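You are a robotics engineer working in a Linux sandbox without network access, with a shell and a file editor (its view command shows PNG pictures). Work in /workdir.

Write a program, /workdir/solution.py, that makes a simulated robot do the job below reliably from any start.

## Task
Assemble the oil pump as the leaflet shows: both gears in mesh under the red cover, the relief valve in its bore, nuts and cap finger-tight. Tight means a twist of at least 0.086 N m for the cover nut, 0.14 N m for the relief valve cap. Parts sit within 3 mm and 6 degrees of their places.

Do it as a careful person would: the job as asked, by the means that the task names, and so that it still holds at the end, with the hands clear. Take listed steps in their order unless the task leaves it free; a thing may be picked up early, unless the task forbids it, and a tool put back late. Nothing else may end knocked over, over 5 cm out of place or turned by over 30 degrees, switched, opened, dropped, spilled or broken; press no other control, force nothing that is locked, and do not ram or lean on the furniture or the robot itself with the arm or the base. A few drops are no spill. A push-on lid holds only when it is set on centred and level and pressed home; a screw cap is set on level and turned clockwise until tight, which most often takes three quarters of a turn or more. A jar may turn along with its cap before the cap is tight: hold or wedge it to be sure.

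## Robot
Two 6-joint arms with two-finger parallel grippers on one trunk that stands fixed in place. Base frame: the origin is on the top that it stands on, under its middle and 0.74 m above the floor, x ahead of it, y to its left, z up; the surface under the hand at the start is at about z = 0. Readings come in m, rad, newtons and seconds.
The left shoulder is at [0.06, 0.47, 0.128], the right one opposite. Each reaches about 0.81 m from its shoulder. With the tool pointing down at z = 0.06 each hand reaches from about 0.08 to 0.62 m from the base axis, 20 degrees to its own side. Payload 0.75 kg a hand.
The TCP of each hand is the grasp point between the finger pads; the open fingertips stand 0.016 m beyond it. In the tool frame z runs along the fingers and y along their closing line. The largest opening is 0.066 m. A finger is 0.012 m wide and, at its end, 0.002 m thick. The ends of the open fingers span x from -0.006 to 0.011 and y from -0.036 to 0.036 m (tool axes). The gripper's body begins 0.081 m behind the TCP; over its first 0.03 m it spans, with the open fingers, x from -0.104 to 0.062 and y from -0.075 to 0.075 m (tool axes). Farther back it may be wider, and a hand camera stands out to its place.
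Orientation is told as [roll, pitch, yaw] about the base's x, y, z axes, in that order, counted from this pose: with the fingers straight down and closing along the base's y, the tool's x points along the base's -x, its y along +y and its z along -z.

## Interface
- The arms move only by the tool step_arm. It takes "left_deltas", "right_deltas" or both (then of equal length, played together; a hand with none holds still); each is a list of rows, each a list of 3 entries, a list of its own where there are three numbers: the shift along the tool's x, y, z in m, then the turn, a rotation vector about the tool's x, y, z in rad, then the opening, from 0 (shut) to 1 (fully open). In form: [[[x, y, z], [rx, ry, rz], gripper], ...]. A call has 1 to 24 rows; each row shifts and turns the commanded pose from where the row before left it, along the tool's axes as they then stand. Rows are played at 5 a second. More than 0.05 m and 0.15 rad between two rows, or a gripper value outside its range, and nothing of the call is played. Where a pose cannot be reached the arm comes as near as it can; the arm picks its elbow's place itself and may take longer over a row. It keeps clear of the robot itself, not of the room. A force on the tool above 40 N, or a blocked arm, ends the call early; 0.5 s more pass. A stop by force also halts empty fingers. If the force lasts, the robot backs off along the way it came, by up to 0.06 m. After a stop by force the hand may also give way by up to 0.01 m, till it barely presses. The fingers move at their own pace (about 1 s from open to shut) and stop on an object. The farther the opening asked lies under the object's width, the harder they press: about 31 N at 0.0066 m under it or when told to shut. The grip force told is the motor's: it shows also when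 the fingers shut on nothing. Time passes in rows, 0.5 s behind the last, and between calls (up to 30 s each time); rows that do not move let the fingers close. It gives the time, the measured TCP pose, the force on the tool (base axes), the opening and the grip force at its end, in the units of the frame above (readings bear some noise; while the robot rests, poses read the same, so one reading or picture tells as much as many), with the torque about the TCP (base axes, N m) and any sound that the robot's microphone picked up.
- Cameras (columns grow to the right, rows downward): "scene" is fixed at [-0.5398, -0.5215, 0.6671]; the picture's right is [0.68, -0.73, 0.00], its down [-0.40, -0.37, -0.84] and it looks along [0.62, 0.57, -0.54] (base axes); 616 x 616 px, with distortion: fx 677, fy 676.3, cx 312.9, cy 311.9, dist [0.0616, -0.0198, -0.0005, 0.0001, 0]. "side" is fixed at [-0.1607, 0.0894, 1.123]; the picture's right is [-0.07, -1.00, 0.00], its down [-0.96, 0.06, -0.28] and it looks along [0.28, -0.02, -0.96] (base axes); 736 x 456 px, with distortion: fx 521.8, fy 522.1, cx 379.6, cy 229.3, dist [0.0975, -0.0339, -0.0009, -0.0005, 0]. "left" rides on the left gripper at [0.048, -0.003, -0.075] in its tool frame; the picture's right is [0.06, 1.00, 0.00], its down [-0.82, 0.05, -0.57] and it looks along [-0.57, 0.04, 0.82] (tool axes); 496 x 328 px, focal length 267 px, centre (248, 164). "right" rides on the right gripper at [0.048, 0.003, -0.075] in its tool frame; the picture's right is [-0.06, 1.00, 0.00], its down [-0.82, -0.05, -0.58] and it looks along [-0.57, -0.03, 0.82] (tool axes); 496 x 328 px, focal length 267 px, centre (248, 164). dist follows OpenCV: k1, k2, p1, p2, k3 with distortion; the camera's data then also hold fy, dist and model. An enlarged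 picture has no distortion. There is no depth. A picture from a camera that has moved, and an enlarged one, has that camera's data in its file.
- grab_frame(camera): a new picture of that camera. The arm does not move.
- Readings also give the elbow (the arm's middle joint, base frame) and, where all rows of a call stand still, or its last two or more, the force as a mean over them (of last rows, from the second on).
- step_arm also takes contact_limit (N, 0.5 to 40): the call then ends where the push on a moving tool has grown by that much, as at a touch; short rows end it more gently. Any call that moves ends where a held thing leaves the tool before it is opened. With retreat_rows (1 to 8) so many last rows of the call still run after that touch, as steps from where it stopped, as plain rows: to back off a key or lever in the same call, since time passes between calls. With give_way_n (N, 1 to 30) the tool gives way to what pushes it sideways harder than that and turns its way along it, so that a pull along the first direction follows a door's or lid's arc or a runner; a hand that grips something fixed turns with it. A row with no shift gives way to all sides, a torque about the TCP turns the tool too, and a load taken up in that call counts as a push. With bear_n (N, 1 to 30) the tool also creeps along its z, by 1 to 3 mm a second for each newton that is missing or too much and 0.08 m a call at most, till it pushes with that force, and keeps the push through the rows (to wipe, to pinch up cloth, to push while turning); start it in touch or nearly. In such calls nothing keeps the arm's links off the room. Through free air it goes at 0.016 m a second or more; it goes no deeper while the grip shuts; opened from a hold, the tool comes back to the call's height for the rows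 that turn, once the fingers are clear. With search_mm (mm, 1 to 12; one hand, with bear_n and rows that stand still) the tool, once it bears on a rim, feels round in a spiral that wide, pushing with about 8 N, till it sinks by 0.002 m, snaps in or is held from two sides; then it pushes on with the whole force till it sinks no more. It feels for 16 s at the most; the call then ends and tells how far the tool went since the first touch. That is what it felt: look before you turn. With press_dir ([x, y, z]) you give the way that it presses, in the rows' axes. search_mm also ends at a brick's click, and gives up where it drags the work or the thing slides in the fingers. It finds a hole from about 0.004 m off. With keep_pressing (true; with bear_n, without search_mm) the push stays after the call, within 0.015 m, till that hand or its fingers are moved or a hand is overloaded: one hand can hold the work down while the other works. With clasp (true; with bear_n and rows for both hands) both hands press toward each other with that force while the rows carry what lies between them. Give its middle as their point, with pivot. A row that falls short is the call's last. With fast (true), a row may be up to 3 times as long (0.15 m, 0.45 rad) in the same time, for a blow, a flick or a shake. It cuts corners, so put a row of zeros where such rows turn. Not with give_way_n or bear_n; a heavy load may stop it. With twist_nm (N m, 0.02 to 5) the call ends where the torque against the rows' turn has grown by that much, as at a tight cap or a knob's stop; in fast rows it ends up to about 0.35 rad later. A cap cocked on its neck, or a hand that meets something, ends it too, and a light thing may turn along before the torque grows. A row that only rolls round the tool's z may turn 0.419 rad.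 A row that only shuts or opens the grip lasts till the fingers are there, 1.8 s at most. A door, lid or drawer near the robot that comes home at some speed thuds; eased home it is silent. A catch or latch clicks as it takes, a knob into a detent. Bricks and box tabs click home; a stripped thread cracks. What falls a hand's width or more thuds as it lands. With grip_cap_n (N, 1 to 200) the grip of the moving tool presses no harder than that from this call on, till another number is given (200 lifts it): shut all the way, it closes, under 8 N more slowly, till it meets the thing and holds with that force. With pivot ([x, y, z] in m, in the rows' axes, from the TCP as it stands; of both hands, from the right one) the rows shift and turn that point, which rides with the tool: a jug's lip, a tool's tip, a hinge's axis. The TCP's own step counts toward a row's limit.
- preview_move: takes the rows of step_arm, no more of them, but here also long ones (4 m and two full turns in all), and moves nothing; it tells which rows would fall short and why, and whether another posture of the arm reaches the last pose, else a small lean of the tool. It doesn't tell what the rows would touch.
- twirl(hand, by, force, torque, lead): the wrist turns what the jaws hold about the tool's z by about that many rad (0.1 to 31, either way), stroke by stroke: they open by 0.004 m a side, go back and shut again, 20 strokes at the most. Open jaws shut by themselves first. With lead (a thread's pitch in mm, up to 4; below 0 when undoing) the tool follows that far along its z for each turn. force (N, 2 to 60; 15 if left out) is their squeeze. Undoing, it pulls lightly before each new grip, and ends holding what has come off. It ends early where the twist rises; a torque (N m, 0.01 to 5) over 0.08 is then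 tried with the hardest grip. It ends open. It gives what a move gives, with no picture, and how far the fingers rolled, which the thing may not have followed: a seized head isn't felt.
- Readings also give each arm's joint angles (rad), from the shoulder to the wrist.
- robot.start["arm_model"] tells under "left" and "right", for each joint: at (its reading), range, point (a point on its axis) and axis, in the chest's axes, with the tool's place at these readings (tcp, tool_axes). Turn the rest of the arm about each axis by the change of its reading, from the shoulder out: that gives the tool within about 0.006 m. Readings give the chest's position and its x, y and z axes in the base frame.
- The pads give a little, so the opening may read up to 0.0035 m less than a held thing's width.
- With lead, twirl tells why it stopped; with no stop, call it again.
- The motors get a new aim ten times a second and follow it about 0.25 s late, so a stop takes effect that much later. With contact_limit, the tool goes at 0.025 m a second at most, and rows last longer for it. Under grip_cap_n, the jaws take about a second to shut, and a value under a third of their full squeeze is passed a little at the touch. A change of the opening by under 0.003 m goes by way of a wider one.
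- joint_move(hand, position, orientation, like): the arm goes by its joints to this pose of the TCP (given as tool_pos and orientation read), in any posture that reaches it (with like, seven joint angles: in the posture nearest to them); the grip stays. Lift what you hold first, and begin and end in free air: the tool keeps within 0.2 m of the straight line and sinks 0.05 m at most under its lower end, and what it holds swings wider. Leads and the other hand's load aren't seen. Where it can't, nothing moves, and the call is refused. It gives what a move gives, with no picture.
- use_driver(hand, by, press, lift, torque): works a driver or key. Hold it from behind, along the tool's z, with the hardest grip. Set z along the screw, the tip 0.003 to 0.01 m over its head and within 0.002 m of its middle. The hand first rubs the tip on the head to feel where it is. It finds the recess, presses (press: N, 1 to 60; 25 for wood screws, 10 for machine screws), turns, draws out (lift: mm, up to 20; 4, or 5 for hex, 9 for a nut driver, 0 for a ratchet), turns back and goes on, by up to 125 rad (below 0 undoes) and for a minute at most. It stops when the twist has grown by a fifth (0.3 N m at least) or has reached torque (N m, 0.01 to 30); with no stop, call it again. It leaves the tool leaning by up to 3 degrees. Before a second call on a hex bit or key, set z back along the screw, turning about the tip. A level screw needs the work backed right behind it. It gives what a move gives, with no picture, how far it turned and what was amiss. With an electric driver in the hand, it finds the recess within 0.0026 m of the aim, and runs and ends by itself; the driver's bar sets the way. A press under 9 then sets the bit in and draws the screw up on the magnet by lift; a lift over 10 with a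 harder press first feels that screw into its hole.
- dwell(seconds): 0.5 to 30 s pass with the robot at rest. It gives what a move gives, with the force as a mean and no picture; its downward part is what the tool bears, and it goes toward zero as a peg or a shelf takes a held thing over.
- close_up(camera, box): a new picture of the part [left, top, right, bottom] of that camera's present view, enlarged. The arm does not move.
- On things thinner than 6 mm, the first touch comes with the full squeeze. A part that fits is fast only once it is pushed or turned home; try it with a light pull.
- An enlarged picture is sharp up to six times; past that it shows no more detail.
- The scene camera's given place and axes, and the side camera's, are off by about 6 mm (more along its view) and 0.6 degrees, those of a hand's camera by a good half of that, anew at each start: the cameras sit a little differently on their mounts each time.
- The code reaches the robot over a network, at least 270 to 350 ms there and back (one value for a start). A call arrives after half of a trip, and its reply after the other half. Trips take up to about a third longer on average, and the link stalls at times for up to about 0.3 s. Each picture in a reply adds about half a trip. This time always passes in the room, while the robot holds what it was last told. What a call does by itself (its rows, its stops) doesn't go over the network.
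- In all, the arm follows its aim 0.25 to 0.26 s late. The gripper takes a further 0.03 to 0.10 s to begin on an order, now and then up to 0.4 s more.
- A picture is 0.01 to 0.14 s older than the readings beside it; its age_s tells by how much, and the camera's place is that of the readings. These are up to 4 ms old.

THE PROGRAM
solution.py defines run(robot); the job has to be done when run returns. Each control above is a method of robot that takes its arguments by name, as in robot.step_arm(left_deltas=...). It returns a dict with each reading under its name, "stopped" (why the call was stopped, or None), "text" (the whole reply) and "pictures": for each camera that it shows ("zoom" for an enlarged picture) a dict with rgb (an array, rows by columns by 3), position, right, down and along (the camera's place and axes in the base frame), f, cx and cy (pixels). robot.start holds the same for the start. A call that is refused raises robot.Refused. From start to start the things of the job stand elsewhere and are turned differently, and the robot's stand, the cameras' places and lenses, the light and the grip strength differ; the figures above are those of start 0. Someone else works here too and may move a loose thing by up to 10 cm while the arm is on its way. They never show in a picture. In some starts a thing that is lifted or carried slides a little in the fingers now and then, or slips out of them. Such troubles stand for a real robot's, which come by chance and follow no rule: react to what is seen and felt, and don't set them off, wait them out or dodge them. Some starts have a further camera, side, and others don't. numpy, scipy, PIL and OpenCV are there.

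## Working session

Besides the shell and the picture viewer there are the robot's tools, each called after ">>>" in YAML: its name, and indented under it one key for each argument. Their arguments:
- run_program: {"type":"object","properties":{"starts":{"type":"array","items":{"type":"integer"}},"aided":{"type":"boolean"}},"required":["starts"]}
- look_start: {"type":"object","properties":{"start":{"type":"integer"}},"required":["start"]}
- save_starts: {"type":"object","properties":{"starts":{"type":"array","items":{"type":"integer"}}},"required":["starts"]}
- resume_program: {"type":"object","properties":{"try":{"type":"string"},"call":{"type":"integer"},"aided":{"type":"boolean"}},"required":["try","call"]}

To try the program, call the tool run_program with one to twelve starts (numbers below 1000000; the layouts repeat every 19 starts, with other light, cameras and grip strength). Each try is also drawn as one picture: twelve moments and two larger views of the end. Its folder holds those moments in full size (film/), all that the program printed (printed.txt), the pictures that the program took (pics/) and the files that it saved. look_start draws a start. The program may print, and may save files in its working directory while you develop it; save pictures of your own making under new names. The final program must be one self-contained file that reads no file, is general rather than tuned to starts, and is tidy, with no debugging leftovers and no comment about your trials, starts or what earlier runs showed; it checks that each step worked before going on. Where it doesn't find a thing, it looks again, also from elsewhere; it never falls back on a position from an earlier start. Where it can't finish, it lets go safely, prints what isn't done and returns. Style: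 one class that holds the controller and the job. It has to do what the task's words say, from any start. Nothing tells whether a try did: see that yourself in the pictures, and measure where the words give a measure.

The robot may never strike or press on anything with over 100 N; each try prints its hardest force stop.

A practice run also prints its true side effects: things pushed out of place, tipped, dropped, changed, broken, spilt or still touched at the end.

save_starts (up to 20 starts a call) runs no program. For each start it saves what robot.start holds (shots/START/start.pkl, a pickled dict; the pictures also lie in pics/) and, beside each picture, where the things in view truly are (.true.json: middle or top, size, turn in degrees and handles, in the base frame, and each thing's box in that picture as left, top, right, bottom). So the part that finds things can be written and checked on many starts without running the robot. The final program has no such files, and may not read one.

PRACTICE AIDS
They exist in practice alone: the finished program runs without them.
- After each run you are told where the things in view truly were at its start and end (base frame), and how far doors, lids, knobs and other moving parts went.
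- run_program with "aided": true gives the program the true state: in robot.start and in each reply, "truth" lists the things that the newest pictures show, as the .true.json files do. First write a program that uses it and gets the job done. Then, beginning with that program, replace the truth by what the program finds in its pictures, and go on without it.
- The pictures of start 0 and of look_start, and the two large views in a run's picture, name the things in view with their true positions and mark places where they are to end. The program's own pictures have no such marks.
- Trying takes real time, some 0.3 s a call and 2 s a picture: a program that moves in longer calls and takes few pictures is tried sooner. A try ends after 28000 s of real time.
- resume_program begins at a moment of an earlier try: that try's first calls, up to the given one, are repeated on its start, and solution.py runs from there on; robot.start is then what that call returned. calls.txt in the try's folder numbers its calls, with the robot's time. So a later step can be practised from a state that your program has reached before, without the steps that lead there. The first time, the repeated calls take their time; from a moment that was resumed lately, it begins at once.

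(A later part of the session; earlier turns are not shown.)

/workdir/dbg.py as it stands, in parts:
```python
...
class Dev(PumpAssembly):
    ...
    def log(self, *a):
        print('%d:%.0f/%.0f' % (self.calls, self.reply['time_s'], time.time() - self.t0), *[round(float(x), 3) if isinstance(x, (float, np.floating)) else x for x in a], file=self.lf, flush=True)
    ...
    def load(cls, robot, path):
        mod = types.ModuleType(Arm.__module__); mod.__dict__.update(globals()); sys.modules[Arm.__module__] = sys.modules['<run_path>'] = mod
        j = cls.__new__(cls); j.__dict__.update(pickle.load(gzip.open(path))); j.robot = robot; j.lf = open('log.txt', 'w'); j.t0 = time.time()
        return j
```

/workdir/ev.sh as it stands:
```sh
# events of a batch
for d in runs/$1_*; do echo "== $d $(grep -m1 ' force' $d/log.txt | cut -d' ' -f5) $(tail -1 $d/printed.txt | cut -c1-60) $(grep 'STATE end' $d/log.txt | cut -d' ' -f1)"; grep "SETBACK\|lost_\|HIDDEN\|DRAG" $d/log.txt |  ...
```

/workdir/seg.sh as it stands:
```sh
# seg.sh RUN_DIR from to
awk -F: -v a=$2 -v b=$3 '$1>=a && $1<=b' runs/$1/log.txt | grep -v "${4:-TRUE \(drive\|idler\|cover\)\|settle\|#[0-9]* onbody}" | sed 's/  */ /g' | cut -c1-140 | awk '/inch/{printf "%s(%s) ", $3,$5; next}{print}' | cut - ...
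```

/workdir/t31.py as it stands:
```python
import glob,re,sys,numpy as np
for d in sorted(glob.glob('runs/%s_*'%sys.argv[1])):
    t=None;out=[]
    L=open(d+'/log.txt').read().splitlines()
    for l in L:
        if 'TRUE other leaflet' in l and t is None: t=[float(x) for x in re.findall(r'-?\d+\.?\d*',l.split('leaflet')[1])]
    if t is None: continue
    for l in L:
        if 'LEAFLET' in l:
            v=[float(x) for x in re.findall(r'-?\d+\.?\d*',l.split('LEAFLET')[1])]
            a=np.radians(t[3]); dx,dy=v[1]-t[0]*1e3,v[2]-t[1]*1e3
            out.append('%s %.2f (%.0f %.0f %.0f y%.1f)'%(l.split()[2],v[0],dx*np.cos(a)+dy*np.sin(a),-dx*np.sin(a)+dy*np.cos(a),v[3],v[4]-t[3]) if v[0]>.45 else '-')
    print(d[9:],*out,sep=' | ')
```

```bash
cd /workdir && sh ev.sh 029 8; grep -h "WATCHERS" runs/029*/log.txt | cut -d' ' -f3- | tr '\n' ';'; python3 t31.py 029
```

```text
== runs/029_start48 32.9 The oil pump is assembled. 711:1320/1648
202:401/575 #63 lost_nut share 0.18 328 T [ 62.82 -92.95  10.21] yaw 41.5 tilt 7.2 lm 3
204:401/578 SETBACK the nut was not where it had been
221:431/609 #70 lost_body share 0.311 251 T [245.27  52.73   0.76] yaw -63.2 tilt 3.1 lm None
226:431/629 SETBACK the body was not where it had been
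551:1037/1263 #127 lost_body share 0.514 284 T [147.26 163.17  30.27] yaw -106.5 tilt 9.8 lm None
555:1037/1276 SETBACK the body was not where it had been
== runs/029_start49 33.1 The oil pump is assembled. 567:988/1301
== runs/029_start50 24.0 The oil pump is assembled. 632:1076/1377
452:779/1038 SETBACK the plunger did not go in
== runs/029_start51 23.8 The oil pump is assembled. 614:1077/1344
128:256/387 HIDDEN body
132:261/393 #50 lost_body share 0.811 37 T [ 205.18 -133.24  -22.54] yaw 85.7 tilt 12.7 lm None
136:261/414 SETBACK the body was not where it had been
303:554/748 #84 lost_body share 0.327 636 T [279.24 -99.81  -0.29] yaw 65.3 tilt 2.1 lm None
305:554/754 SETBACK the body was not where it had been
308:563/765 #87 lost_body share 0.192 240 T [ 230.6  -135.14    3.67] yaw 39.6 tilt 6.2 lm 13
321:590/807 SETBACK the body was not where it had been
== runs/029_start52 28.1 The oil pump is assembled. 633:1071/1357
490:832/1056 #122 lost_cap share 0.267 404 T [-19.27  67.2   44.6 ] yaw -97.9 tilt 82.8 lm None
526:892/1128 SETBACK the cap was not where it had been
== runs/029_start53 arm The oil pump is assembled. 622:1140/1439
63:174/388 #23 lost_drive share 0.548 682 T [135.06 314.68  20.77] yaw -84.5 tilt 89.5 lm None
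65:174/406 SETBACK the drive was not where it had been
69:198/427 SETBACK the left arm was stopped: stopped in row 15 (left hand): the force on the tool passed its limit at 44
== runs/029_start54 22.7 The oil pump is assembled. 573:1027/1288
== runs/029_start55 21.4 The oil pump is assembled. 708:1313/1780
196:463/784 #57 lost_body share 0.259 866 T [ 192.53 -123.5     0.92] yaw 167.8 tilt 5.0 lm None
200:463/795 SETBACK the body was not where it had been
421:852/1172 #107 lost_body share 0.218 220 T [  33.99 -160.31   -5.01] yaw 156.6 tilt 1.9 lm None
423:852/1177 SETBACK the body was not where it had been
== runs/029_start56 30.9 The oil pump is assembled. 595:1095/1425
156:352/618 #53 lost_nut share 0.084 310 T [ 102.55 -241.35    7.75] yaw 29.8 tilt 7.8 lm 3
159:352/623 SETBACK the nut was not where it had been
== runs/029_start57 21.2 The oil pump is assembled. 593:1015/1396
106:230/474 #41 lost_body share 0.226 341 T [123.76 -26.27   1.59] yaw 118.5 tilt 4.4 lm None
110:230/487 SETBACK the body was not where it had been
301:553/829 #85 lost_body share 0.247 611 T [ 211.99 -170.5   -15.13] yaw 97.6 tilt 8.1 lm None
304:553/836 SETBACK the body was not where it had been
== runs/029_start58 23.9 The oil pump is assembled. 874:1476/1813
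49:113/280 DRAG right [  43.94 -259.3     0.  ] 155.748
103:219/371 SETBACK the right arm was stopped: stopped in row 9 (right hand): the held thing left the tool; the commande
277:548/690 #89 lost_body share 0.144 125 T [ -28.17 -256.87   32.3 ] yaw -151.6 tilt 5.8 lm None
290:570/729 SETBACK the body was not where it had been
517:957/1146 DRAG right [  43.94 -259.3     0.  ] 100.065
613:1108/1284 #159 lost_body share 0.331 160 T [  57.79 -284.24   32.32] yaw 172.3 tilt 13.8 lm None
628:1136/1343 SETBACK the body was not where it had been
== runs/029_start60 27.0 Not done: cap; the cap did not go in. 1334:2091/2522
120:237/359 SETBACK the right arm was stopped: stopped in row 14 (right hand): the held thing left the tool; the command
128:255/396 #48 lost_idler share 0.662 485 T [ 102.99 -151.96   28.19] yaw -177.0 tilt 103.3 lm None
130:255/412 SETBACK the idler was not where it had been
279:541/702 #93 lost_body share 0.264 751 T [ 158.52 -172.39  -12.48] yaw 162.0 tilt 8.1 lm None
283:541/715 SETBACK the body was not where it had been
563:1007/1237 SETBACK the plunger did not go in
631:1104/1346 SETBACK the plunger did not go in
722:1236/1490 #184 lost_body share 0.327 660 T [ 112.12 -148.23  -15.46] yaw 136.6 tilt 11.9 lm None
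1 [3, 6];1 [];1 [];1 [2, 4];1 [];1 [];1 [];1 [1, 4];1 [];1 [1, 4];1 [3, 7];1 [3, 7];start48 | scene 0.70 (9 -11 25 y-0.1) | -
start49 | scene 0.92 (-5 -7 19 y-0.1) | scene 0.90 (1 2 -0 y-0.4)
start50 | scene 0.86 (25 -22 -4 y-0.7) | scene 0.96 (2 10 1 y0.5)
start51 | scene 0.90 (11 -11 2 y-0.6) | scene 0.98 (-3 5 1 y0.6)
start52 | scene 0.58 (-36 -6 1 y1.2) | scene 0.82 (-7 9 1 y0.8)
start53 | scene 0.87 (-16 4 16 y0.2) | scene 0.91 (-1 -16 9 y-0.5)
start54 | scene 0.95 (1 -3 3 y0.2) | scene 0.94 (-5 -4 -3 y-0.6)
start55 | scene 0.91 (1 -2 5 y0.5) | -
start56 | scene 0.86 (6 -9 3 y-1.0) | scene 0.99 (-2 2 4 y0.6)
start57 | scene 0.89 (9 -16 5 y-0.3) | scene 1.00 (9 11 3 y-0.6)
start58 | scene 0.89 (-10 -31 5 y-0.2) | scene 0.96 (-3 10 -1 y0.5)
start60 | scene 0.91 (10 -1 9 y-0.4) | scene 0.92 (2 -8 8 y0.2)
```

```bash
cd /workdir && sh seg.sh 029_start60 505 570 'settle\|TRUE \(drive\|idler\|cover\|nut\)' 70
```

```text
505:921/1139 on body [-0.82 0.68 0.98 -0.69 -0.31 4.19] 0.903
505:921/1139 #132 onbody_nut share 0.903 382 T [ 140.49 -218.64 62.82] yaw -133.7 tilt 0.8 lm None
505:921/1139 STATE DONE nut cpu 119.833
505:921/1139 left [ 3.25 -0.35 -4.16 -0.27 -0.05 -0.08] [-1.45 -0.11 -0.45 2.37 2.74 -1.77 0. -0.02 0.11 0.03 0.03 0. ] [ 0.1 -1.86 3.79 2.4
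505:921/1139 right [ 2.88 0.21 -1.38 0.04 0.48 0.04] [ 1.44 0.04 0.15 -2.28 -1.2 0.79 0. 0.02 0.02 -0.04 -0.26 0. ] [ -8.52 0.54 -12.56 3.34
505:921/1139 PLAN plunger right 0.0 lean 0.0 direct True
506:927/1141 travel right 4 [269.91 -28.64 95.15] [ 1.37 -0.61 0.2 0.03 0.06 -0.52]
507:927/1142 #133 look_plunger share 0.892 325 T [269.84 -31.98 0.31] yaw -1.0 tilt 0.0 lm 10
510:930/1145 #134 look_plunger share 0.859 320 T [269.77 -31.72 0.22] yaw -1.1 tilt 0.0 lm 10
513:936/1148 gap 5.6 force 27.3
514:936/1148 TRUE plunger [272. -32. 0.] 49.0 1
514:936/1148 hold change [ 1.11 -0.33 -1.34 0.98 -0.26 0.4 ] gap 5.6
514:936/1148 #135 held_plunger share 0.858 226 T [270.08 -32.83 1.56] yaw -1.5 tilt 1.0 lm None
516:938/1151 TRUE plunger [272. -33. 26.] 50.0 1
516:938/1151 hold change [ 0.16 0.03 -0.57 -0. -0.26 0.44] gap 5.6
516:938/1151 #136 held_plunger share 0.852 244 T [269.74 -33.68 28.34] yaw -1.7 tilt 1.2 lm None
517:943/1154 travel right 4 [ 74.81 -229.81 126.76] [ 0.68 -0.09 0.11 0.21 -0.16 -0.22]
518:943/1155 TRUE plunger [ 71. -231. 81.] 19.0 1
518:943/1155 hold change [ 0.3 0.12 -0.79 -0.19 -0.09 0.73] gap 5.6
518:943/1155 #137 held_plunger share 0.8 245 T [ 71.04 -234.14 85.71] yaw -32.6 tilt 0.3 lm None
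519:943/1156 TRUE plunger [ 71. -231. 81.] 19.0 1
519:943/1156 #138 look_body share 0.811 577 T [ 99.62 -190.95 0.29] yaw 147.5 tilt 0.0 lm 17
521:946/1159 TRUE plunger [ 74. -230. 59.] 20.0 1
521:946/1159 hold change [-0.03 0.03 0.1 -0.08 -0.09 0.35] gap 5.6
521:946/1159 #139 held_plunger share 0.82 245 T [ 72.98 -232.81 63.02] yaw -32.7 tilt 0.4 lm None
522:946/1160 #140 look_body share 0.782 532 T [ 98.97 -191.27 0.18] yaw 147.6 tilt 0.0 lm 17
526:953/1168 lower [ -0.28 -1.93 -27.92 -0.78 0.1 0.1 ] [0.6, -4.5, 20.8]
527:954/1170 lower [ -0.4 -1.32 -26.01 -0.77 0.11 0.08] [3.2, -3.0, 20.7]
528:956/1173 lower [ -0.14 -0.41 -22.23 -0.41 0.05 0.07] [1.2, -6.9, 17.7]
529:957/1175 lower [ 0.19 -0.01 -18.21 -0.05 -0.04 0.16] [1.3, -4.9, 20.2]
530:958/1177 lower [ 0.88 1.04 -13.71 0.14 -0.04 -0.33] [-2.1, -6.5, 24.8]
531:960/1180 lower [ 1.05 1.08 -13.25 0.09 -0.05 -0.05] [-2.1, -11.7, 37.3]
532:962/1183 lower [ 0.96 1.12 -13.48 0.1 -0.08 -0.2 ] [-0.8, -1.4, 5.8]
532:962/1183 SHORT plunger 12.482
534:964/1185 TRUE plunger [ 71. -233. 85.] 20.0 14
534:964/1187 hold change [ -2.45 0.2 -14.69 -0.19 -13.93 -0.28] gap 5.6
534:964/1187 #141 held_plunger share 0.87 169 T [ 73.19 -232.22 90.69] yaw -31.6 tilt 14.8 lm None
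535:964/1189 TRUE plunger [ 71. -232. 85.] 20.0 14
535:964/1189 #142 look_body share 0.787 649 T [ 99.09 -191.84 -0.41] yaw 147.4 tilt 0.0 lm 18
543:979/1199 lower [ -0.02 -0.62 -28.85 -0.4 0.01 -0.07] [-0.3, -0.8, 7.6]
544:981/1202 lower [ 0.44 0. -27.77 -0.36 -0. -0.05] [1.1, -1.1, 5.0]
544:981/1202 SHORT plunger 26.769
546:982/1204 TRUE plunger [ 72. -230. 62.] 20.0 1
546:982/1207 hold change [ 0.15 0.13 0.23 -0.22 0.63 -0.37] gap 5.6
546:982/1207 #143 held_plunger share 0.789 185 T [ 71.64 -233.38 67.2 ] yaw -32.2 tilt 0.6 lm None
547:982/1210 TRUE plunger [ 72. -230. 63.] 20.0 1
547:982/1211 #144 look_body share 0.788 387 T [ 98.61 -192.52 -0.15] yaw 147.4 tilt 0.0 lm 19
553:995/1218 lower [ -0.06 -0.34 -26.58 -0.68 0.12 0.1 ] [0.4, 0.9, 3.5]
554:996/1220 lower [ -0.02 -0.32 -24.77 -0.56 0.1 0.11] [-0.3, 0.3, 4.3]
555:998/1222 lower [ -0.08 -0.36 -22.91 -0.53 0.11 0.04] [-0.6, 0.2, 4.3]
556:999/1224 lower [ 0.17 -0.36 -20.15 -0.48 0.07 0.07] [-0.7, -0.7, 4.4]
557:1001/1226 lower [ 0.11 -0.59 -17.74 -0.55 0.09 0.15] [-0.2, 0.3, 4.4]
558:1002/1228 lower [ 0.2 -0.47 -16.11 -0.53 0.1 0.16] [2.1, 2.3, 15.7]
559:1004/1230 lower [ 0.22 -0.53 -16.09 -0.67 0.05 -0.24] [1.7, 0.3, 21.1]
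560:1005/1233 lower [ 0.31 -0.43 -16.14 -0.74 0.02 0.12] [0.4, 0.5, 19.6]
560:1005/1233 SHORT plunger 15.142
562:1007/1236 TRUE plunger [ 72. -231. 62.] 20.0 1
562:1007/1236 hold change [ 0.03 -0. 0.14 0.04 0.27 -0.05] gap 5.6
562:1007/1236 #145 held_plunger share 0.791 191 T [ 71.45 -233.44 66.64] yaw -32.5 tilt 1.0 lm None
563:1007/1237 TRUE plunger [ 72. -231. 62.] 20.0 1
563:1007/1237 #146 look_body share 0.856 375 T [ 98.77 -191.5 -0.05] yaw 147.4 tilt 0.0 lm 20
563:1007/1237 SETBACK the plunger did not go in
563:1007/1238 PUT DOWN plunger 0 [ 219.99 -240. 0. ]
564:1012/1242 travel right 4 [ 224.49 -232.43 40.44] [ 0.54 -1.12 -1.88 -0.53 -0.2 -0.3 ]
565:1012/1243 TRUE plunger [ 220. -238. 13.] 21.0 0
565:1012/1246 hold change [-0.18 -0.01 0.3 0.02 0.02 0.03] gap 5.6
565:1012/1246 #147 held_plunger share 0.723 191 T [ 219.46 -238.57 16.49] yaw -31.0 tilt 0.5 lm None
566:1017/1249 lower [ 0.61 -0.92 -15.97 -0.58 -0.15 -0.21] [-0.4, -0.2, 3.6]
567:1018/1250 lower [ 0.21 -1.16 -13.51 -0.58 -0.06 -0.19] [0.1, -0.4, 3.4]
568:1020/1251 lower [ -0.2 -0.94 -11. -0.55 0.19 -0.09] [1.7, 0.1, 3.2]
```

```bash
cd /workdir && grep "SETBACK\|SHORT\|DONE\|FAKE" runs/029_start60/log.txt | tail -62 | awk '{printf "%s %s %s %s| ", $1,$2,$3,$4}' | cut -c1-2400; echo; sh seg.sh 029_start60 720 775 'TRUE \(drive\|idler\|cover\|nut\)' 60
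```

```text
604:1071/1305 SHORT plunger 27.991| 615:1085/1324 SHORT plunger 27.619| 628:1102/1342 SHORT plunger 27.435| 631:1104/1346 SETBACK the plunger| 654:1138/1393 SHORT plunger 3.625| 659:1143/1398 STATE DONE plunger| 696:1198/1457 SHORT spring 1.463| 701:1203/1463 STATE DONE spring| 719:1231/1481 FAKEMOVE [38.21 55.19]| 726:1236/1503 SETBACK the body| 743:1270/1526 SHORT cap 30.198| 756:1288/1542 SHORT cap 31.509| 767:1302/1556 SHORT cap 31.663| 770:1304/1560 SETBACK the cap| 788:1333/1587 SHORT cap 29.122| 802:1352/1604 SHORT cap 32.242| 813:1366/1615 SHORT cap 32.089| 816:1367/1618 SETBACK the cap| 831:1392/1642 SHORT cap 30.689| 844:1409/1658 SHORT cap 30.643| 854:1422/1669 SHORT cap 30.57| 857:1423/1671 SETBACK the cap| 870:1443/1687 SHORT cap 32.514| 882:1458/1702 SHORT cap 29.956| 894:1474/1716 SHORT cap 27.943| 897:1476/1718 SETBACK the cap| 912:1502/1743 SHORT cap 30.639| 921:1514/1754 SHORT cap 31.125| 934:1531/1770 SHORT cap 30.875| 937:1532/1774 SETBACK the cap| 958:1567/1805 SHORT cap 26.494| 973:1587/1824 SHORT cap 28.153| 988:1607/1841 SHORT cap 31.34| 991:1608/1844 SETBACK the cap| 1009:1637/1872 SHORT cap 32.175| 1023:1655/1891 SHORT cap 33.226| 1036:1672/1907 SHORT cap 34.042| 1039:1674/1910 SETBACK the cap| 1058:1700/1939 SHORT cap 33.651| 1072:1719/1954 SHORT cap 35.051| 1083:1733/1967 SHORT cap 33.153| 1086:1734/1971 SETBACK the cap| 1105:1765/2047 SHORT cap 33.263| 1119:1784/2121 SHORT cap 33.702| 1132:1801/2151 SHORT cap 30.755| 1135:1803/2155 SETBACK the cap| 1150:1827/2180 SHORT cap 33.025| 1162:1843/2200 SHORT cap 33.382| 1175:1860/2220 SHORT cap 31.879| 1178:1861/2224 SETBACK the cap| 1196:1891/2261 SHORT cap 30.223| 1209:1909/2291 SHORT cap 33.313| 1223:1928/2317 SHORT cap 33.793| 1226:1930/2321 SETBACK the cap| 1242:1956/2351 SHORT cap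 33.237| 1256:1975/2375 SHORT cap 32.334| 1270:1993/2398 SHORT cap 32.527| 1273:1995/2403 SETBACK the cap| 1293:2027/2444 SHORT cap 34.647| 1307:2046/2467 SHORT cap 35.173| 1322:2066/2492 SHORT cap 34.215| 1325:2067/2496 SETBACK the cap| 

720:1236/1485 travel right 4 [ 109.54 -177.99 157.54] [-2.67 -2.05 -2.78 -0.06 0.5 -0.04]
721:1236/1486 TRUE cap [ 112. -175. 128.] -93.0 1
721:1236/1486 hold change [ 0.13 0.01 -0.22 0.05 -0.06 -0.44] gap 26.4
721:1236/1486 #183 held_cap share 0.76 362 T [ 113.35 -175.47 127.01] yaw -32.3 tilt 0.6 lm None
722:1236/1490 #184 lost_body share 0.327 660 T [ 112.12 -148.23 -15.46] yaw 136.6 tilt 11.9 lm None
722:1236/1490 SEARCH body
726:1236/1503 #185 found_body share 0.775 816 T [ 99.17 -191. -0.06] yaw 147.2 tilt 0.0 lm 25
726:1236/1503 found by scene [0.36 0.77 0.75 2.24]
726:1236/1503 SETBACK the body was not where it had been
727:1249/1508 travel right 4 [ 72.5 -233.81 137.26] [-0.62 0.13 -3.04 -0.2 0.05 0.25]
728:1249/1509 TRUE cap [ 72. -232. 108.] -4.0 1
728:1249/1509 hold change [-0.07 -0.02 0.27 -0.11 0.11 0.11] gap 26.4
728:1249/1509 #186 held_cap share 0.786 364 T [ 72.7 -232.95 106.71] yaw 56.8 tilt 0.1 lm None
729:1249/1510 #187 look_body share 0.757 580 T [ 99.08 -190.68 -0.1 ] yaw 147.6 tilt 0.0 lm 25
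731:1254/1513 settle 2 [-0.35 0.73 -1.54 -0.06 0.14 -0.1 ]
732:1254/1513 TRUE cap [ 72. -233. 84.] -3.0 0
732:1254/1513 hold change [ 0.02 0.05 0.07 -0.08 0.11 0.22] gap 26.4
732:1254/1513 #188 held_cap share 0.72 364 T [ 72.71 -233.65 83.37] yaw 57.5 tilt 0.1 lm None
733:1254/1514 TRUE cap [ 72. -233. 84.] -3.0 0
733:1254/1515 #189 look_body share 0.709 481 T [ 99.54 -190.12 -0.26] yaw 147.4 tilt 0.0 lm 25
739:1264/1522 settle 6 [-0.15 0.15 -1.76 -0.28 0.22 0.2 ]
740:1266/1523 lower [ -0.02 -0.58 -33.26 -0.56 0.21 0.08] [0.4, 0.5, 3.4]
741:1267/1524 lower [ -0.55 0.14 -32.19 -0.5 -0.07 0.01] [0.3, -0.2, 2.0]
742:1268/1525 lower [ -0.65 0.21 -31.67 -0.54 0.05 -0.03] [0.7, -0.1, 3.2]
743:1270/1526 lower [ -0.6 0.54 -31.2 -0.47 0.05 -0.03] [-0.4, 1.2, 3.6]
743:1270/1526 SHORT cap 30.198
745:1271/1527 TRUE cap [ 73. -233. 87.] -3.0 1
745:1271/1527 hold change [-0.03 -0.04 -0.01 0.13 -0.06 -0.33] gap 26.4
745:1271/1527 #190 held_cap share 0.764 364 T [ 73.78 -233.39 85.64] yaw 57.8 tilt 0.8 lm None
746:1271/1528 TRUE cap [ 73. -233. 87.] -3.0 1
746:1271/1530 #191 look_body share 0.715 498 T [ 99.13 -190.51 -0.25] yaw 147.7 tilt 0.0 lm 26
753:1284/1539 settle 7 [ 0.23 0.1 -1.67 -0.51 -0.18 0.06]
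754:1285/1540 lower [ -0.34 -0.13 -33.26 -0.65 -0.04 0.07] [1.5, 0.4, 3.4]
755:1287/1541 lower [ -0.24 0.01 -32.86 -0.66 -0.05 0.07] [0.7, -0.8, 2.7]
756:1288/1542 lower [ -0.31 -0.3 -32.51 -0.67 0.13 0.07] [1.5, 0.6, 3.9]
756:1288/1542 SHORT cap 31.509
758:1289/1544 TRUE cap [ 72. -231. 86.] -3.0 2
758:1289/1544 hold change [-0.01 0. -0.01 -0. 0.01 0.13] gap 26.4
758:1289/1544 #192 held_cap share 0.742 364 T [ 72.72 -232.03 85.69] yaw 57.4 tilt 1.1 lm None
759:1289/1545 TRUE cap [ 72. -231. 87.] -4.0 2
759:1289/1545 #193 look_body share 0.73 508 T [ 99.06 -190.71 -0.1 ] yaw 147.7 tilt 0.0 lm 27
765:1299/1553 settle 6 [-0.65 0.4 -1.62 -0.37 0.09 -0.01]
766:1301/1555 lower [ 0.1 -0.28 -33.43 -0.61 0.02 -0.06] [1.0, 0.6, 3.0]
767:1302/1556 lower [ 0.68 -0.03 -32.66 -0.61 0.02 -0.15] [0.9, 0.7, 2.4]
767:1302/1556 SHORT cap 31.663
769:1304/1558 TRUE cap [ 71. -231. 87.] -3.0 1
769:1304/1558 hold change [-0.02 0. -0. -0.01 -0.06 -0.15] gap 26.4
769:1304/1558 #194 held_cap share 0.734 364 T [ 71.17 -232.03 85.87] yaw 57.9 tilt 0.9 lm None
770:1304/1560 #195 look_body share 0.698 520 T [ 99.1 -190.53 -0.23] yaw 147.5 tilt 0.0 lm 28
770:1304/1560 SETBACK the cap did not go in
771:1311/1565 travel right 4 [ 71.14 -232.63 137.41] [ 0.11 -0.34 -1.16 -0.39 0.04 0.1 ]
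772:1311/1566 TRUE cap [ 71. -230. 106.] -124.0 1
772:1311/1566 hold change [ 0.07 -0.01 -0.12 0.15 0.03 0.2 ] gap 26.4
772:1311/1566 #196 held_cap share 0.804 363 T [ 72.07 -232.14 105.05] yaw -62.8 tilt 0.2 lm None
773:1311/1568 #197 look_body share 0.752 545 T [ 99.08 -191.19 0.04] yaw 147.0 tilt 0.0 lm 28
775:1316/1571 settle 2 [ 0.76 0.18 -0.31 -0.39 -0.01 0.23]
```

```bash
cd /workdir && grep " right \[" runs/029_start60/log.txt | sed 's/  */ /g' | awk -F'[][]' '{print $1, $6, "|", $8}'; cat > t33.py <<'E'
import pickle,sys,numpy as np
np.set_printoptions(precision=1,suppress=True,linewidth=200,sign=' ',floatmode='fixed')
mv=pickle.load(open('runs/%s/moves.pkl'%sys.argv[1],'rb'))
f=lambda v:' '.join('%6.1f'%x for x in v[[0,1,2,4]]*1e3)
for n,t,q0,goal,q,c,way,moving,g,held in mv:
    if float(sys.argv[2])<t<float(sys.argv[3]): print('%5.0f'%t,'want',f(goal-q0),'| got',f(q-q0),'| cmd-q',f(c-q),'| g %.1f %.1f'%(g[1],g[2]))
E
python3 t33.py 029_start60 1245 1290
```

```text
50:113/244 right   0.19 -2. -0.07 0.08 -0.05 0.15 | -1.68 -2.5 -0.05 0.99 0.73 -1.11
81:161/293 right  -1.55 -1.4 -1.33 -0.92 0.98 3.03 | -3.13 -3.29 -3.82 -0.5 -1.05 2.75
125:242/383 found by right   | 
130:255/412 found by right   | 
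182:378/564 right   0.38 0.25 -3.11 1.4 2.13 0.2  |  0.86 0.27 -5.67 -0.34 -1.22 -0.37
245:486/651 right  -2.18 0.81 -6.86 4.26 6.23 -0.55 | -1.42 -1.43 -8.06 1.84 3.62 -0.71
389:723/904 right  -6.9 -0.65 -7.42 0.82 8.76 -5.31 |  -6.95 -2.96 -10.46 -0.96 7.4 -5.29
505:921/1139 right   -8.52 0.54 -12.56 3.34 11.49 0.1  |  -7.12 -1.87 -12.01 -1.18 11.31 -1.22
659:1143/1398 right  -16.9 25. 8.26 2.5 -18.69 4.34 | -16.11 25. 6.19 -3.68 -19.85 0.8 
701:1203/1463 right  -16.57 25. 6.59 -2.22 -17.47 4.41 | -15.94 25. 5.92 -6.44 -16. 3.05
1334:2091/2522 right  -11.96 23.6 6.86 -11.61 -24.62 10.11 |  -6.83 21.74 8.38 -13.78 -24.84 6.78
 1249 want  109.5 -186.6  252.7  -67.2 | got  107.4 -192.8  247.2  -59.0 | cmd-q  -10.2   10.6   10.7  -23.6 | g 2.5 3.5
 1252 want    1.5   32.5   61.0  -92.7 | got    7.1   26.1   55.6  -83.7 | cmd-q  -17.2   32.2   12.4  -27.3 | g 2.6 3.4
 1254 want   -5.6    6.4    5.4   -9.0 | got   -5.2    0.9    4.5   -3.8 | cmd-q  -18.0   31.4    9.8  -26.7 | g 2.6 3.4
 1257 want   -1.5    9.9    6.6  -17.7 | got   -1.9    1.2    4.5  -14.3 | cmd-q  -17.3   34.5   11.2  -26.7 | g 2.6 3.4
 1258 want    0.4    8.7    2.1   -3.4 | got    0.4    1.8    4.3  -10.5 | cmd-q  -13.6   32.8    7.6  -17.4 | g 2.6 3.4
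 1260 want   -0.0    7.0   -2.3    7.1 | got    1.9   -0.4   -1.1    9.3 | cmd-q  -15.5   33.2   -7.5  -11.3 | g 2.6 3.4
 1261 want   -1.9    7.4   -1.1   -2.2 | got   -1.3    0.5   -5.9    0.0 | cmd-q  -18.2   32.6   -1.9  -24.6 | g 2.6 3.4
 1263 want   -0.6    6.8    4.8   -2.3 | got   -2.7    0.5    9.1   -7.3 | cmd-q  -15.7   32.1    5.4  -18.1 | g 2.6 3.4
 1264 want    2.0    6.3   -4.3    5.0 | got    4.5   -0.4   -4.9    7.2 | cmd-q  -15.8   32.5   -5.0  -11.7 | g 2.6 3.4
 1266 want   -2.4    8.6    3.6   -7.0 | got    0.2    0.6    3.1   -8.6 | cmd-q  -20.1   33.7    8.7  -20.1 | g 2.6 3.4
 1267 want   -2.7    9.5    2.7   -2.2 | got   -6.5    0.1    3.8   -2.5 | cmd-q  -14.5   35.1    7.4  -20.8 | g 2.6 3.4
 1268 want    3.8   11.0    1.5   -3.8 | got    1.3   -0.0    1.9   -2.8 | cmd-q  -11.5   36.8    7.6  -22.1 | g 2.6 3.4
 1270 want    2.6   11.8    0.7   -3.1 | got    0.2    0.4    1.3   -0.5 | cmd-q  -10.8   37.2    7.3  -24.0 | g 2.6 3.4
 1271 want   -0.0   -8.6  -13.8   22.4 | got    0.9  -15.9  -14.4   28.3 | cmd-q  -11.6   13.0   -5.0  -16.2 | g 2.6 3.5
 1275 want    1.1   21.2    5.2  -14.2 | got    0.7    9.9   10.7  -20.1 | cmd-q  -13.8   37.1    2.9  -16.7 | g 2.6 3.4
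 1277 want    0.4   11.3   -5.5    5.9 | got    0.8    1.8   -4.4    6.0 | cmd-q  -14.4   35.2   -7.2  -11.5 | g 2.6 3.4
 1278 want   -0.4    9.4   -1.1   -0.0 | got   -0.3   -0.2   -1.7    1.0 | cmd-q  -17.5   35.4   -5.8  -12.5 | g 2.6 3.4
 1280 want   -0.0    9.6    0.6   -1.0 | got   -4.3    1.1   -0.4   -0.7 | cmd-q  -13.1   34.3    7.4  -20.8 | g 2.6 3.4
 1281 want    4.3    8.5    1.0   -0.3 | got    0.7   -0.5    1.9    0.0 | cmd-q  -10.6   34.8    5.8  -20.8 | g 2.6 3.4
 1282 want    3.6    9.0   -0.9   -0.3 | got    4.9   -0.1   -1.7    0.1 | cmd-q  -14.2   34.9   -5.4  -20.9 | g 2.6 3.4
 1284 want   -1.3    9.1    0.8   -0.4 | got   -3.4    0.1    2.5   -1.8 | cmd-q  -15.0   34.8    4.9  -19.1 | g 2.6 3.4
 1285 want    2.1   11.0    1.4   -3.7 | got   -0.4    0.6    2.9   -5.9 | cmd-q  -10.5   36.3    4.5  -18.4 | g 2.6 3.4
 1287 want    2.5   11.9    0.7   -1.4 | got    0.1   -0.1    1.5   -1.7 | cmd-q   -9.8   37.7    4.6  -19.5 | g 2.6 3.4
 1288 want    2.4   12.6    0.1   -1.2 | got    2.5    1.5    0.0   -1.7 | cmd-q  -11.4   36.9    4.6  -19.3 | g 2.6 3.4
 1289 want   -0.0   -6.6  -10.7   17.3 | got    2.0  -15.6   -9.9   17.7 | cmd-q  -13.4   14.6   -7.0  -12.0 | g 2.6 3.5
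```

```bash
cd /workdir && python3 t33.py 029_start60 940 985; sed -n 528,536p runs/029_start60/calls.txt; echo; python3 t33.py 029_start60 1005 1072 | awk 'NR%2==0'
```

```text
  943 want  365.3 -847.6  906.5  -54.6 | got  366.1 -844.6  904.4  -51.6 | cmd-q   -8.0    0.1   -5.8    1.0 | g 2.7 3.5
  946 want   -1.9   35.8   49.6  -86.4 | got   -7.0   35.3   50.8  -89.0 | cmd-q   -7.0    2.3   -8.4    5.6 | g 2.8 3.4
  949 want    7.8    5.1    4.0   -4.9 | got    7.2    1.8    3.3   -5.6 | cmd-q   -6.1    5.3   -6.9    4.6 | g 2.8 3.3
  950 want    0.6    3.3    0.7    0.7 | got    5.0   -0.4    0.8   -3.5 | cmd-q  -10.9    6.8   -7.4    8.0 | g 2.8 3.3
  951 want   -4.4    3.7   -0.0    4.1 | got   -4.1    0.2    0.5    1.5 | cmd-q  -11.2    7.9   -7.9   17.3 | g 2.8 3.3
  953 want   -0.3   10.8    8.9  -14.1 | got   -0.3    0.1    1.0   -9.1 | cmd-q  -10.9   16.4    0.5   -0.4 | g 2.8 3.3
  954 want    0.0   11.2    8.5   -6.0 | got   -0.5    1.2    6.0   -7.1 | cmd-q  -10.4   19.4   -2.2    3.9 | g 2.8 3.3
  956 want    0.5   13.4    6.6   -6.4 | got    0.4    7.7    7.2   -8.5 | cmd-q   -8.0   18.6   -4.4    5.2 | g 2.8 3.3
  957 want    0.1   12.5    7.5  -12.7 | got    0.2   10.1    6.0   -9.8 | cmd-q   -8.1   17.3   -2.6    0.9 | g 2.8 3.3
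  958 want   -0.1    9.9    9.8  -18.8 | got    2.8    7.0   10.7  -14.2 | cmd-q  -10.9   18.6   -4.4   -1.8 | g 2.9 3.2
  960 want   -2.8   11.6    8.3  -22.5 | got    0.5    0.1    1.7   -2.7 | cmd-q  -14.3   28.2    2.8  -18.5 | g 2.9 3.2
  962 want   -3.3   12.5    7.6  -21.6 | got   -0.7   -0.3   -0.6    1.3 | cmd-q  -14.8   33.5    6.7  -28.6 | g 2.9 3.2
  964 want   -0.0  -32.3  -40.1   72.3 | got   -3.4  -63.7  -52.3   96.1 | cmd-q  -11.4   12.6   -9.2   -8.2 | g 2.8 3.4
  969 want  -76.4  234.8  -87.8   99.9 | got  -73.7  206.2  -95.9  118.4 | cmd-q  -13.7   37.5   -8.0  -11.3 | g 3.6 3.0
  971 want   -2.7   28.6    8.1  -18.6 | got   -2.3    8.5   -0.0   -1.7 | cmd-q  -12.4   39.0    3.5  -18.7 | g 3.6 3.0
  972 want   -0.4   20.1    8.1  -16.9 | got    0.3    8.2    2.8   -8.5 | cmd-q  -12.8   35.9    3.6  -16.2 | g 3.6 3.0
  974 want   -0.6   11.9    5.4   -8.4 | got   -0.6    0.2    0.7   -0.4 | cmd-q  -12.4   35.7    4.8  -18.7 | g 3.6 3.0
  975 want   -0.0   11.7    4.7   -8.0 | got    0.2    1.6   -0.2    0.5 | cmd-q  -12.6   34.1    6.7  -22.0 | g 3.6 3.0
  976 want   -0.3   10.1    5.0   -8.5 | got   -0.3    3.9    1.8   -4.4 | cmd-q  -12.3   30.2    6.6  -20.5 | g 3.6 3.0
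  978 want    0.1    6.2    3.1   -4.1 | got   -0.1    0.1    0.4   -1.1 | cmd-q  -12.2   30.1    7.3  -20.9 | g 3.6 3.0
  979 want    0.1   11.3    7.7  -13.1 | got   -0.0    1.0    2.1   -3.9 | cmd-q  -12.2   34.3   11.2  -28.2 | g 3.6 3.0
  981 want    0.2   11.9    7.2  -12.4 | got    1.1    0.2    4.1   -3.8 | cmd-q  -13.3   35.7   10.6  -30.8 | g 3.6 3.0
  982 want   -0.0   -7.7   -7.8   15.4 | got    0.0  -15.3  -11.4   21.0 | cmd-q  -13.3    7.9   -5.4  -12.3 | g 3.6 3.0
528 955.7 s step_arm
529 957.1 s step_arm
530 958.5 s step_arm
531 960.0 s step_arm
532 961.9 s step_arm
533 963.5 s step_arm
534 963.8 s close_up
535 966.0 s close_up
536 969.2 s step_arm

 1012 want -447.7  256.3 -109.9 -113.9 | got -448.4  250.4 -110.6 -113.0 | cmd-q  -11.6   28.0    6.4  -20.1 | g 4.7 2.7
 1018 want    1.0   11.8    1.6   -6.4 | got    0.1    5.9    1.9   -8.5 | cmd-q   -7.4   28.0    5.0  -16.6 | g 4.7 2.7
 1021 want    0.3   12.4    1.2   -3.9 | got    0.1    3.1    5.0   -8.4 | cmd-q   -7.8   31.4    0.9  -12.0 | g 4.7 2.7
 1024 want    0.5    8.5    6.2   -8.5 | got    3.6    0.7    4.4   -7.1 | cmd-q  -10.9   29.8    5.8  -17.1 | g 4.7 2.6
 1027 want   -1.1   11.0    3.1   -5.4 | got    0.1    0.0    0.1    0.1 | cmd-q  -13.7   33.0    8.7  -23.5 | g 4.7 2.6
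 1035 want   -6.1 -238.5  150.6 -138.4 | got  -11.8 -234.1  140.9 -132.2 | cmd-q   -6.2   -4.8   16.2  -26.0 | g 3.7 3.3
 1040 want    2.7   27.2   21.3  -45.6 | got    7.7   21.4   22.3  -45.7 | cmd-q  -11.9   29.4    9.7  -22.8 | g 3.9 2.9
 1042 want   -1.5    3.5    1.6   -0.4 | got   -1.2   -0.1    2.4   -4.2 | cmd-q  -11.2   27.1    9.9  -19.0 | g 3.9 2.9
 1048 want   -0.5  -53.6  -39.7   93.3 | got   -0.9  -54.4  -40.6   94.0 | cmd-q  -10.7    0.0   -3.6  -12.0 | g 3.8 3.1
 1056 want   -3.8   53.1   49.4  -82.9 | got   -5.3   47.1   52.4  -84.9 | cmd-q   -9.8   31.4   10.3  -21.1 | g 2.8 3.3
 1061 want    0.1    8.5   -1.0   -2.6 | got    5.2   -0.5   -0.5   -9.3 | cmd-q  -14.6   34.4   -4.5  -16.6 | g 2.8 3.3
 1064 want   -5.8    8.1    1.0   -0.3 | got   -1.2    0.1    5.9    0.5 | cmd-q  -17.4   33.4    6.9  -11.6 | g 2.8 3.3
 1066 want    1.2    7.5    0.6   -0.9 | got   -0.3    0.0    0.9   -0.3 | cmd-q   -9.4   32.8    9.9  -22.0 | g 2.8 3.3
 1069 want   -0.0   14.2    5.8  -11.6 | got    0.2    0.7    0.0   -5.6 | cmd-q  -10.5   38.9   15.9  -27.7 | g 2.9 3.3
```

```bash
cd /workdir && sh seg.sh 029_start50 400 453 'TRUE \(drive\|idler\|cover\|nut\)\|left \[\|right \[' 56; sh seg.sh 029_start53 60 78 'XX' 24
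```

```text
400:700/940 on body [ 0.49 -0.5 0.81 0.57 0.51 3.38] 0.902
400:700/940 #99 onbody_nut share 0.902 398 T [145.53 -17.77 62.78] yaw -105.6 tilt 0.8 lm None
400:700/940 STATE DONE nut cpu 68.688
400:700/940 PLAN plunger left 0.0 lean 0.0 direct True
402:710/944 travel right 4 [ 330. -470. 170.] [-4.65 -2.69 0.7 0.05 -0.28 -0.36]
403:715/947 travel left 4 [260.26 125.6 95.14] [-1.7 0.92 -1.2 -0.06 0.27 -0.59]
404:715/947 #100 look_plunger share 0.888 268 T [259.07 129.33 0.27] yaw 1.8 tilt 0.0 lm 9
405:717/949 settle 1 [-0.49 1.08 -0.54 0.11 0.33 -0.28]
406:717/950 #101 look_plunger share 0.885 262 T [259.06 129.59 0.41] yaw 1.5 tilt 0.0 lm 9
410:724/954 settle 4 [ 0.07 -0.72 0.85 -0.09 -0.23 -0.11]
411:726/955 gap 5.4 force 24.2
412:726/955 TRUE plunger [258. 131. 0.] -104.0 1
412:726/955 hold change [ 0.65 -0.38 -1.18 0.78 -0.37 -0.14] gap 5.4
412:726/955 #102 held_plunger share 0.777 215 T [258.4 129.94 1.59] yaw 1.6 tilt 0.9 lm None
414:728/957 TRUE plunger [257. 131. 25.] -104.0 1
414:728/957 hold change [ 0.19 -0.01 -0.69 -0.05 -0.4 0.2 ] gap 5.4
414:728/957 #103 held_plunger share 0.854 199 T [257.91 129.86 27.21] yaw 1.6 tilt 1.0 lm None
415:731/959 travel left 4 [181.49 39.79 125.54] [ 0.23 0.37 0.35 -0.27 -0.11 -0.23]
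416:731/960 TRUE plunger [181. 43. 83.] -122.0 1
416:731/960 hold change [ 0.38 0.16 -0.91 -0.29 0. -0.44] gap 5.4
416:731/960 #104 held_plunger share 0.836 195 T [180.43 43.17 85.57] yaw -15.9 tilt 0.4 lm None
417:731/961 TRUE plunger [181. 42. 83.] -122.0 1
417:731/961 #105 look_body share 0.832 573 T [192.21 -5.92 0.04] yaw 13.7 tilt 0.0 lm 12
419:736/964 settle 2 [ 0.23 0.47 0.48 -0.03 -0.15 -0.09]
420:736/965 TRUE plunger [181. 42. 60.] -122.0 1
420:736/965 hold change [ 0.04 0.06 -0.11 -0.1 -0.14 0.2 ] gap 5.4
420:736/965 #106 held_plunger share 0.815 173 T [180.08 42.26 62.68] yaw -16.4 tilt 0.1 lm None
421:736/966 #107 look_body share 0.785 474 T [192.08 -6.34 0.15] yaw 13.6 tilt 0.0 lm 12
423:740/969 settle 2 [-0.17 0.27 -0.97 -0.2 -0.05 0.4 ]
424:741/971 lower [ -0.4 1.71 -26.23 0.36 0.1 0.43] [2.7, -3.5, 14.7]
425:743/974 lower [ -0.38 1.49 -24.43 0.48 0.12 -0.11] [1.8, -3.6, 14.2]
426:744/976 lower [ -0.01 0.78 -22.16 0.48 0.19 -0.13] [2.5, -3.0, 14.0]
427:746/979 lower [ 0.2 0.1 -20.14 0.49 0.12 -0.08] [0.4, 0.6, 12.7]
428:747/983 lower [ 0.04 0.06 -20.05 0.5 0.06 -0.01] [-0.8, 1.5, 13.4]
429:748/986 lower [ -0.01 0.24 -19.18 0.42 0.21 0.09] [0.3, 3.0, 15.0]
429:748/986 SHORT plunger 18.181
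431:750/989 TRUE plunger [181. 41. 69.] -123.0 6
431:750/991 hold change [-1.25 0.09 -8.47 -0.23 -6.92 0.02] gap 5.4
431:750/991 #108 held_plunger share 0.84 162 T [180.61 40.16 72.45] yaw -16.7 tilt 7.3 lm None
432:750/993 TRUE plunger [181. 41. 70.] -123.0 7
432:750/994 #109 look_body share 0.779 516 T [192.04 -5.34 -0.41] yaw 13.8 tilt 0.0 lm 13
433:755/997 settle 1 [-0.23 0.27 -0.34 0.3 -0.19 -0.02]
434:756/1001 lower [ 0.14 -0.09 -22.01 0.06 -0.08 0.02] [0.3, 0.2, 3.6]
435:758/1004 lower [ 0.01 0.04 -17.03 0.07 -0.02 0.01] [-0.6, 1.8, 4.1]
436:759/1006 lower [ -0.03 -0.02 -12.7 0.04 0. 0.04] [0.6, 1.1, 4.0]
437:761/1009 lower [ 0.16 -0.15 -10.13 0.03 -0.01 0.05] [1.4, -0.7, 13.6]
438:762/1012 lower [ 0.07 -0.17 -10.03 0.2 0.05 0.05] [1.2, -0.1, 18.4]
439:764/1015 lower [ 0.08 -0.08 -9.96 0.35 0.08 0.06] [0.6, 1.6, 20.0]
439:764/1015 SHORT plunger 8.959
441:766/1018 TRUE plunger [180. 43. 61.] -123.0 1
441:766/1018 hold change [ 0.2 0.02 -0.11 -0.04 0.34 0.01] gap 5.4
441:766/1018 #110 held_plunger share 0.859 163 T [179.48 43.61 64.54] yaw -16.3 tilt 0.3 lm None
442:766/1019 TRUE plunger [180. 43. 62.] -123.0 1
442:766/1019 #111 look_body share 0.858 388 T [192.27 -5.76 -0.15] yaw 13.9 tilt 0.0 lm 14
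444:770/1023 settle 2 [ 0.08 -0.35 0.8 -0.21 -0.04 0.01]
445:771/1024 lower [ 0.33 -0.38 -21.79 -0.16 -0.01 0.05] [0.6, -0.3, 3.0]
60:163/376 LEAFLET scene 0.914 [429.46 29.72 9. ] -87.508
60:163/376 STATE surveyed cpu 75.506
60:163/376 left [-0.36 1.5 -1.84 0.47 0.29 -0.25] [ 0.63 -0.49 -0.01 1.35 -0.5 -1.43 0. 0.01 -0. -0. 0.01 0. ] [-0.87 -1.18 0.94 0.02 -2.23 
60:163/376 right [-0.8 1.44 3.31 -0.22 -0.09 0.12] [-1.07 -0.25 0.16 0.46 4.37 -3.69 0. -0.02 0.03 0.01 0.13 0. ] [ 0.62 -1.28 -0.86 0.32 -0
60:163/380 PLAN drive left 44.0 lean 48.0 direct False
62:174/386 travel left 4 [ 56.06 279.97 75.53] [-0.35 0.3 -0.7 0.38 -0.34 -0.22]
63:174/388 #23 lost_drive share 0.548 682 T [135.06 314.68 20.77] yaw -84.5 tilt 89.5 lm None
63:174/388 SEARCH drive
65:174/406 #24 found_drive share 0.645 744 T [135.05 315.75 19.39] yaw -82.5 tilt 90.1 lm None
65:174/406 found by left [0.23 0.65 0.83 1.94]
65:174/406 SETBACK the drive was not where it had been
65:174/409 PLAN drive left 50.0 lean 60.0 direct False
67:193/419 travel left 4 [ 60.3 271.43 76.28] [-0.34 -1.69 0.27 0.06 -0.02 0.08]
68:193/422 #25 look_drive share 0.697 768 T [135.57 316.48 19.87] yaw -82.8 tilt 90.4 lm None
69:198/427 SETBACK the left arm was stopped: stopped in row 15 (left hand): the force on the tool passed its limit at 44 N (the readings are
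72:204/432 PLAN drive left 44.0 lean 48.0 direct False
75:215/438 travel left 4 [ 51.08 271.72 74.16] [ 1.02 0.04 1.1 -0.13 -0.03 -0.17]
76:215/443 #26 look_drive share 0.72 706 T [134.75 316.21 19.64] yaw -82.1 tilt 89.8 lm None
77:219/445 settle 1 [ 0.47 1.4 0.44 -0.28 0.07 0.04]
78:219/449 #27 look_drive share 0.691 637 T [134.67 316.03 19.67] yaw -82.0 tilt 89.9 lm None
```

```bash
cd /workdir && cat > t34.py <<'E'
import glob,re,sys,numpy as np,collections
np.set_printoptions(precision=2,suppress=True,linewidth=200)
num=lambda s:np.array([float(x) for x in re.findall(r'-?\d+\.?\d*(?:e[-+]\d+)?',s)])
R=collections.defaultdict(list)
for d in sorted(sum((glob.glob('runs/%s_*'%a) for a in sys.argv[1:]),[])):
    tot=None;true={}
    for l in open(d+'/log.txt'):
        p=l.split()
        if len(p)<3: continue
        if p[1]=='gap': tot=np.zeros(6);first=None;F=[]
        if p[1]=='TRUE' and p[2]!='other': true[p[2]]=num(l[l.index('['):])
        if p[1]=='hold' and tot is not None:
            c=num(l[l.index('['):l.index(']')]); tot+=c; first=c if first is None else first
        if p[2].startswith('held_'): k=p[2][5:]; est=num(l[l.index('['):l.index(']')]); dz=est[2]-true[k][2]
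        if p[1]=='lower' and tot is not None: F.append(num(l[l.rindex('['):])[2])
        if p[1]=='SHORT' and tot is not None:
            R[k].append(np.r_[first[:3],tot[:3],dz,float(p[3]),max(F[:2]),max(F)]); tot=None
for k,v in R.items():
    v=np.array(v); print(k,len(v),'med',np.median(v,0),'mad',np.median(abs(v-np.median(v,0)),0)[3:8]*1.48,'early force>10:',(v[:,8]>10).sum(),'max',v[:,9].max(),'short',np.sort(v[:,7])[-5:])
E
python3 t34.py 026 028 029
```

```text
drive 36 med [ 0.12 -0.03  0.15  0.17 -0.09  0.19  0.52 -0.23  2.5   7.6 ] mad [0.5  0.38 0.77 0.81 0.46] early force>10: 1 max 18.3 short [ 0.28  0.65  0.82  2.35 23.14]
idler 36 med [ 0.04  0.04  0.26  0.44  0.15  0.28  0.09 -0.48  2.8   5.95] mad [0.46 0.35 0.81 0.92 0.39] early force>10: 1 max 17.0 short [ 0.02  0.32  0.64  3.82 17.47]
cover 35 med [ 0.08  0.11  0.15  0.13  0.1   0.31  0.22 -0.34  2.5   7.2 ] mad [0.4  0.49 0.44 0.56 0.36] early force>10: 1 max 16.7 short [ 0.21  0.23  0.5   0.88 30.81]
nut 70 med [-0.14  0.04  0.46 -0.02 -0.07  0.42  0.41  7.24  4.   15.7 ] mad [0.55 0.56 0.72 0.82 0.77] early force>10: 1 max 31.2 short [ 8.48  8.7   8.7   8.74 16.37]
plunger 37 med [ 0.55  0.01 -1.05  1.08  0.12 -2.51  3.52  2.53  4.5  16.  ] mad [0.67 0.43 0.59 0.84 1.02] early force>10: 4 max 37.3 short [12.48 18.18 26.9  27.46 27.99]
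spring 32 med [-0.26  0.   -0.18 -0.03 -0.07 -0.75  1.41  0.65  4.   12.2 ] mad [0.5  0.74 1.   1.15 0.82] early force>10: 1 max 19.8 short [1.7  1.72 1.94 2.06 2.86]
cap 32 med [ 0.04  0.17  0.4   0.1   0.15  0.64 -0.59  5.3   3.   15.5 ] mad [0.38 0.53 0.48 0.51 0.37] early force>10: 0 max 25.8 short [ 5.76  5.81  5.87  7.84 30.2 ]
```

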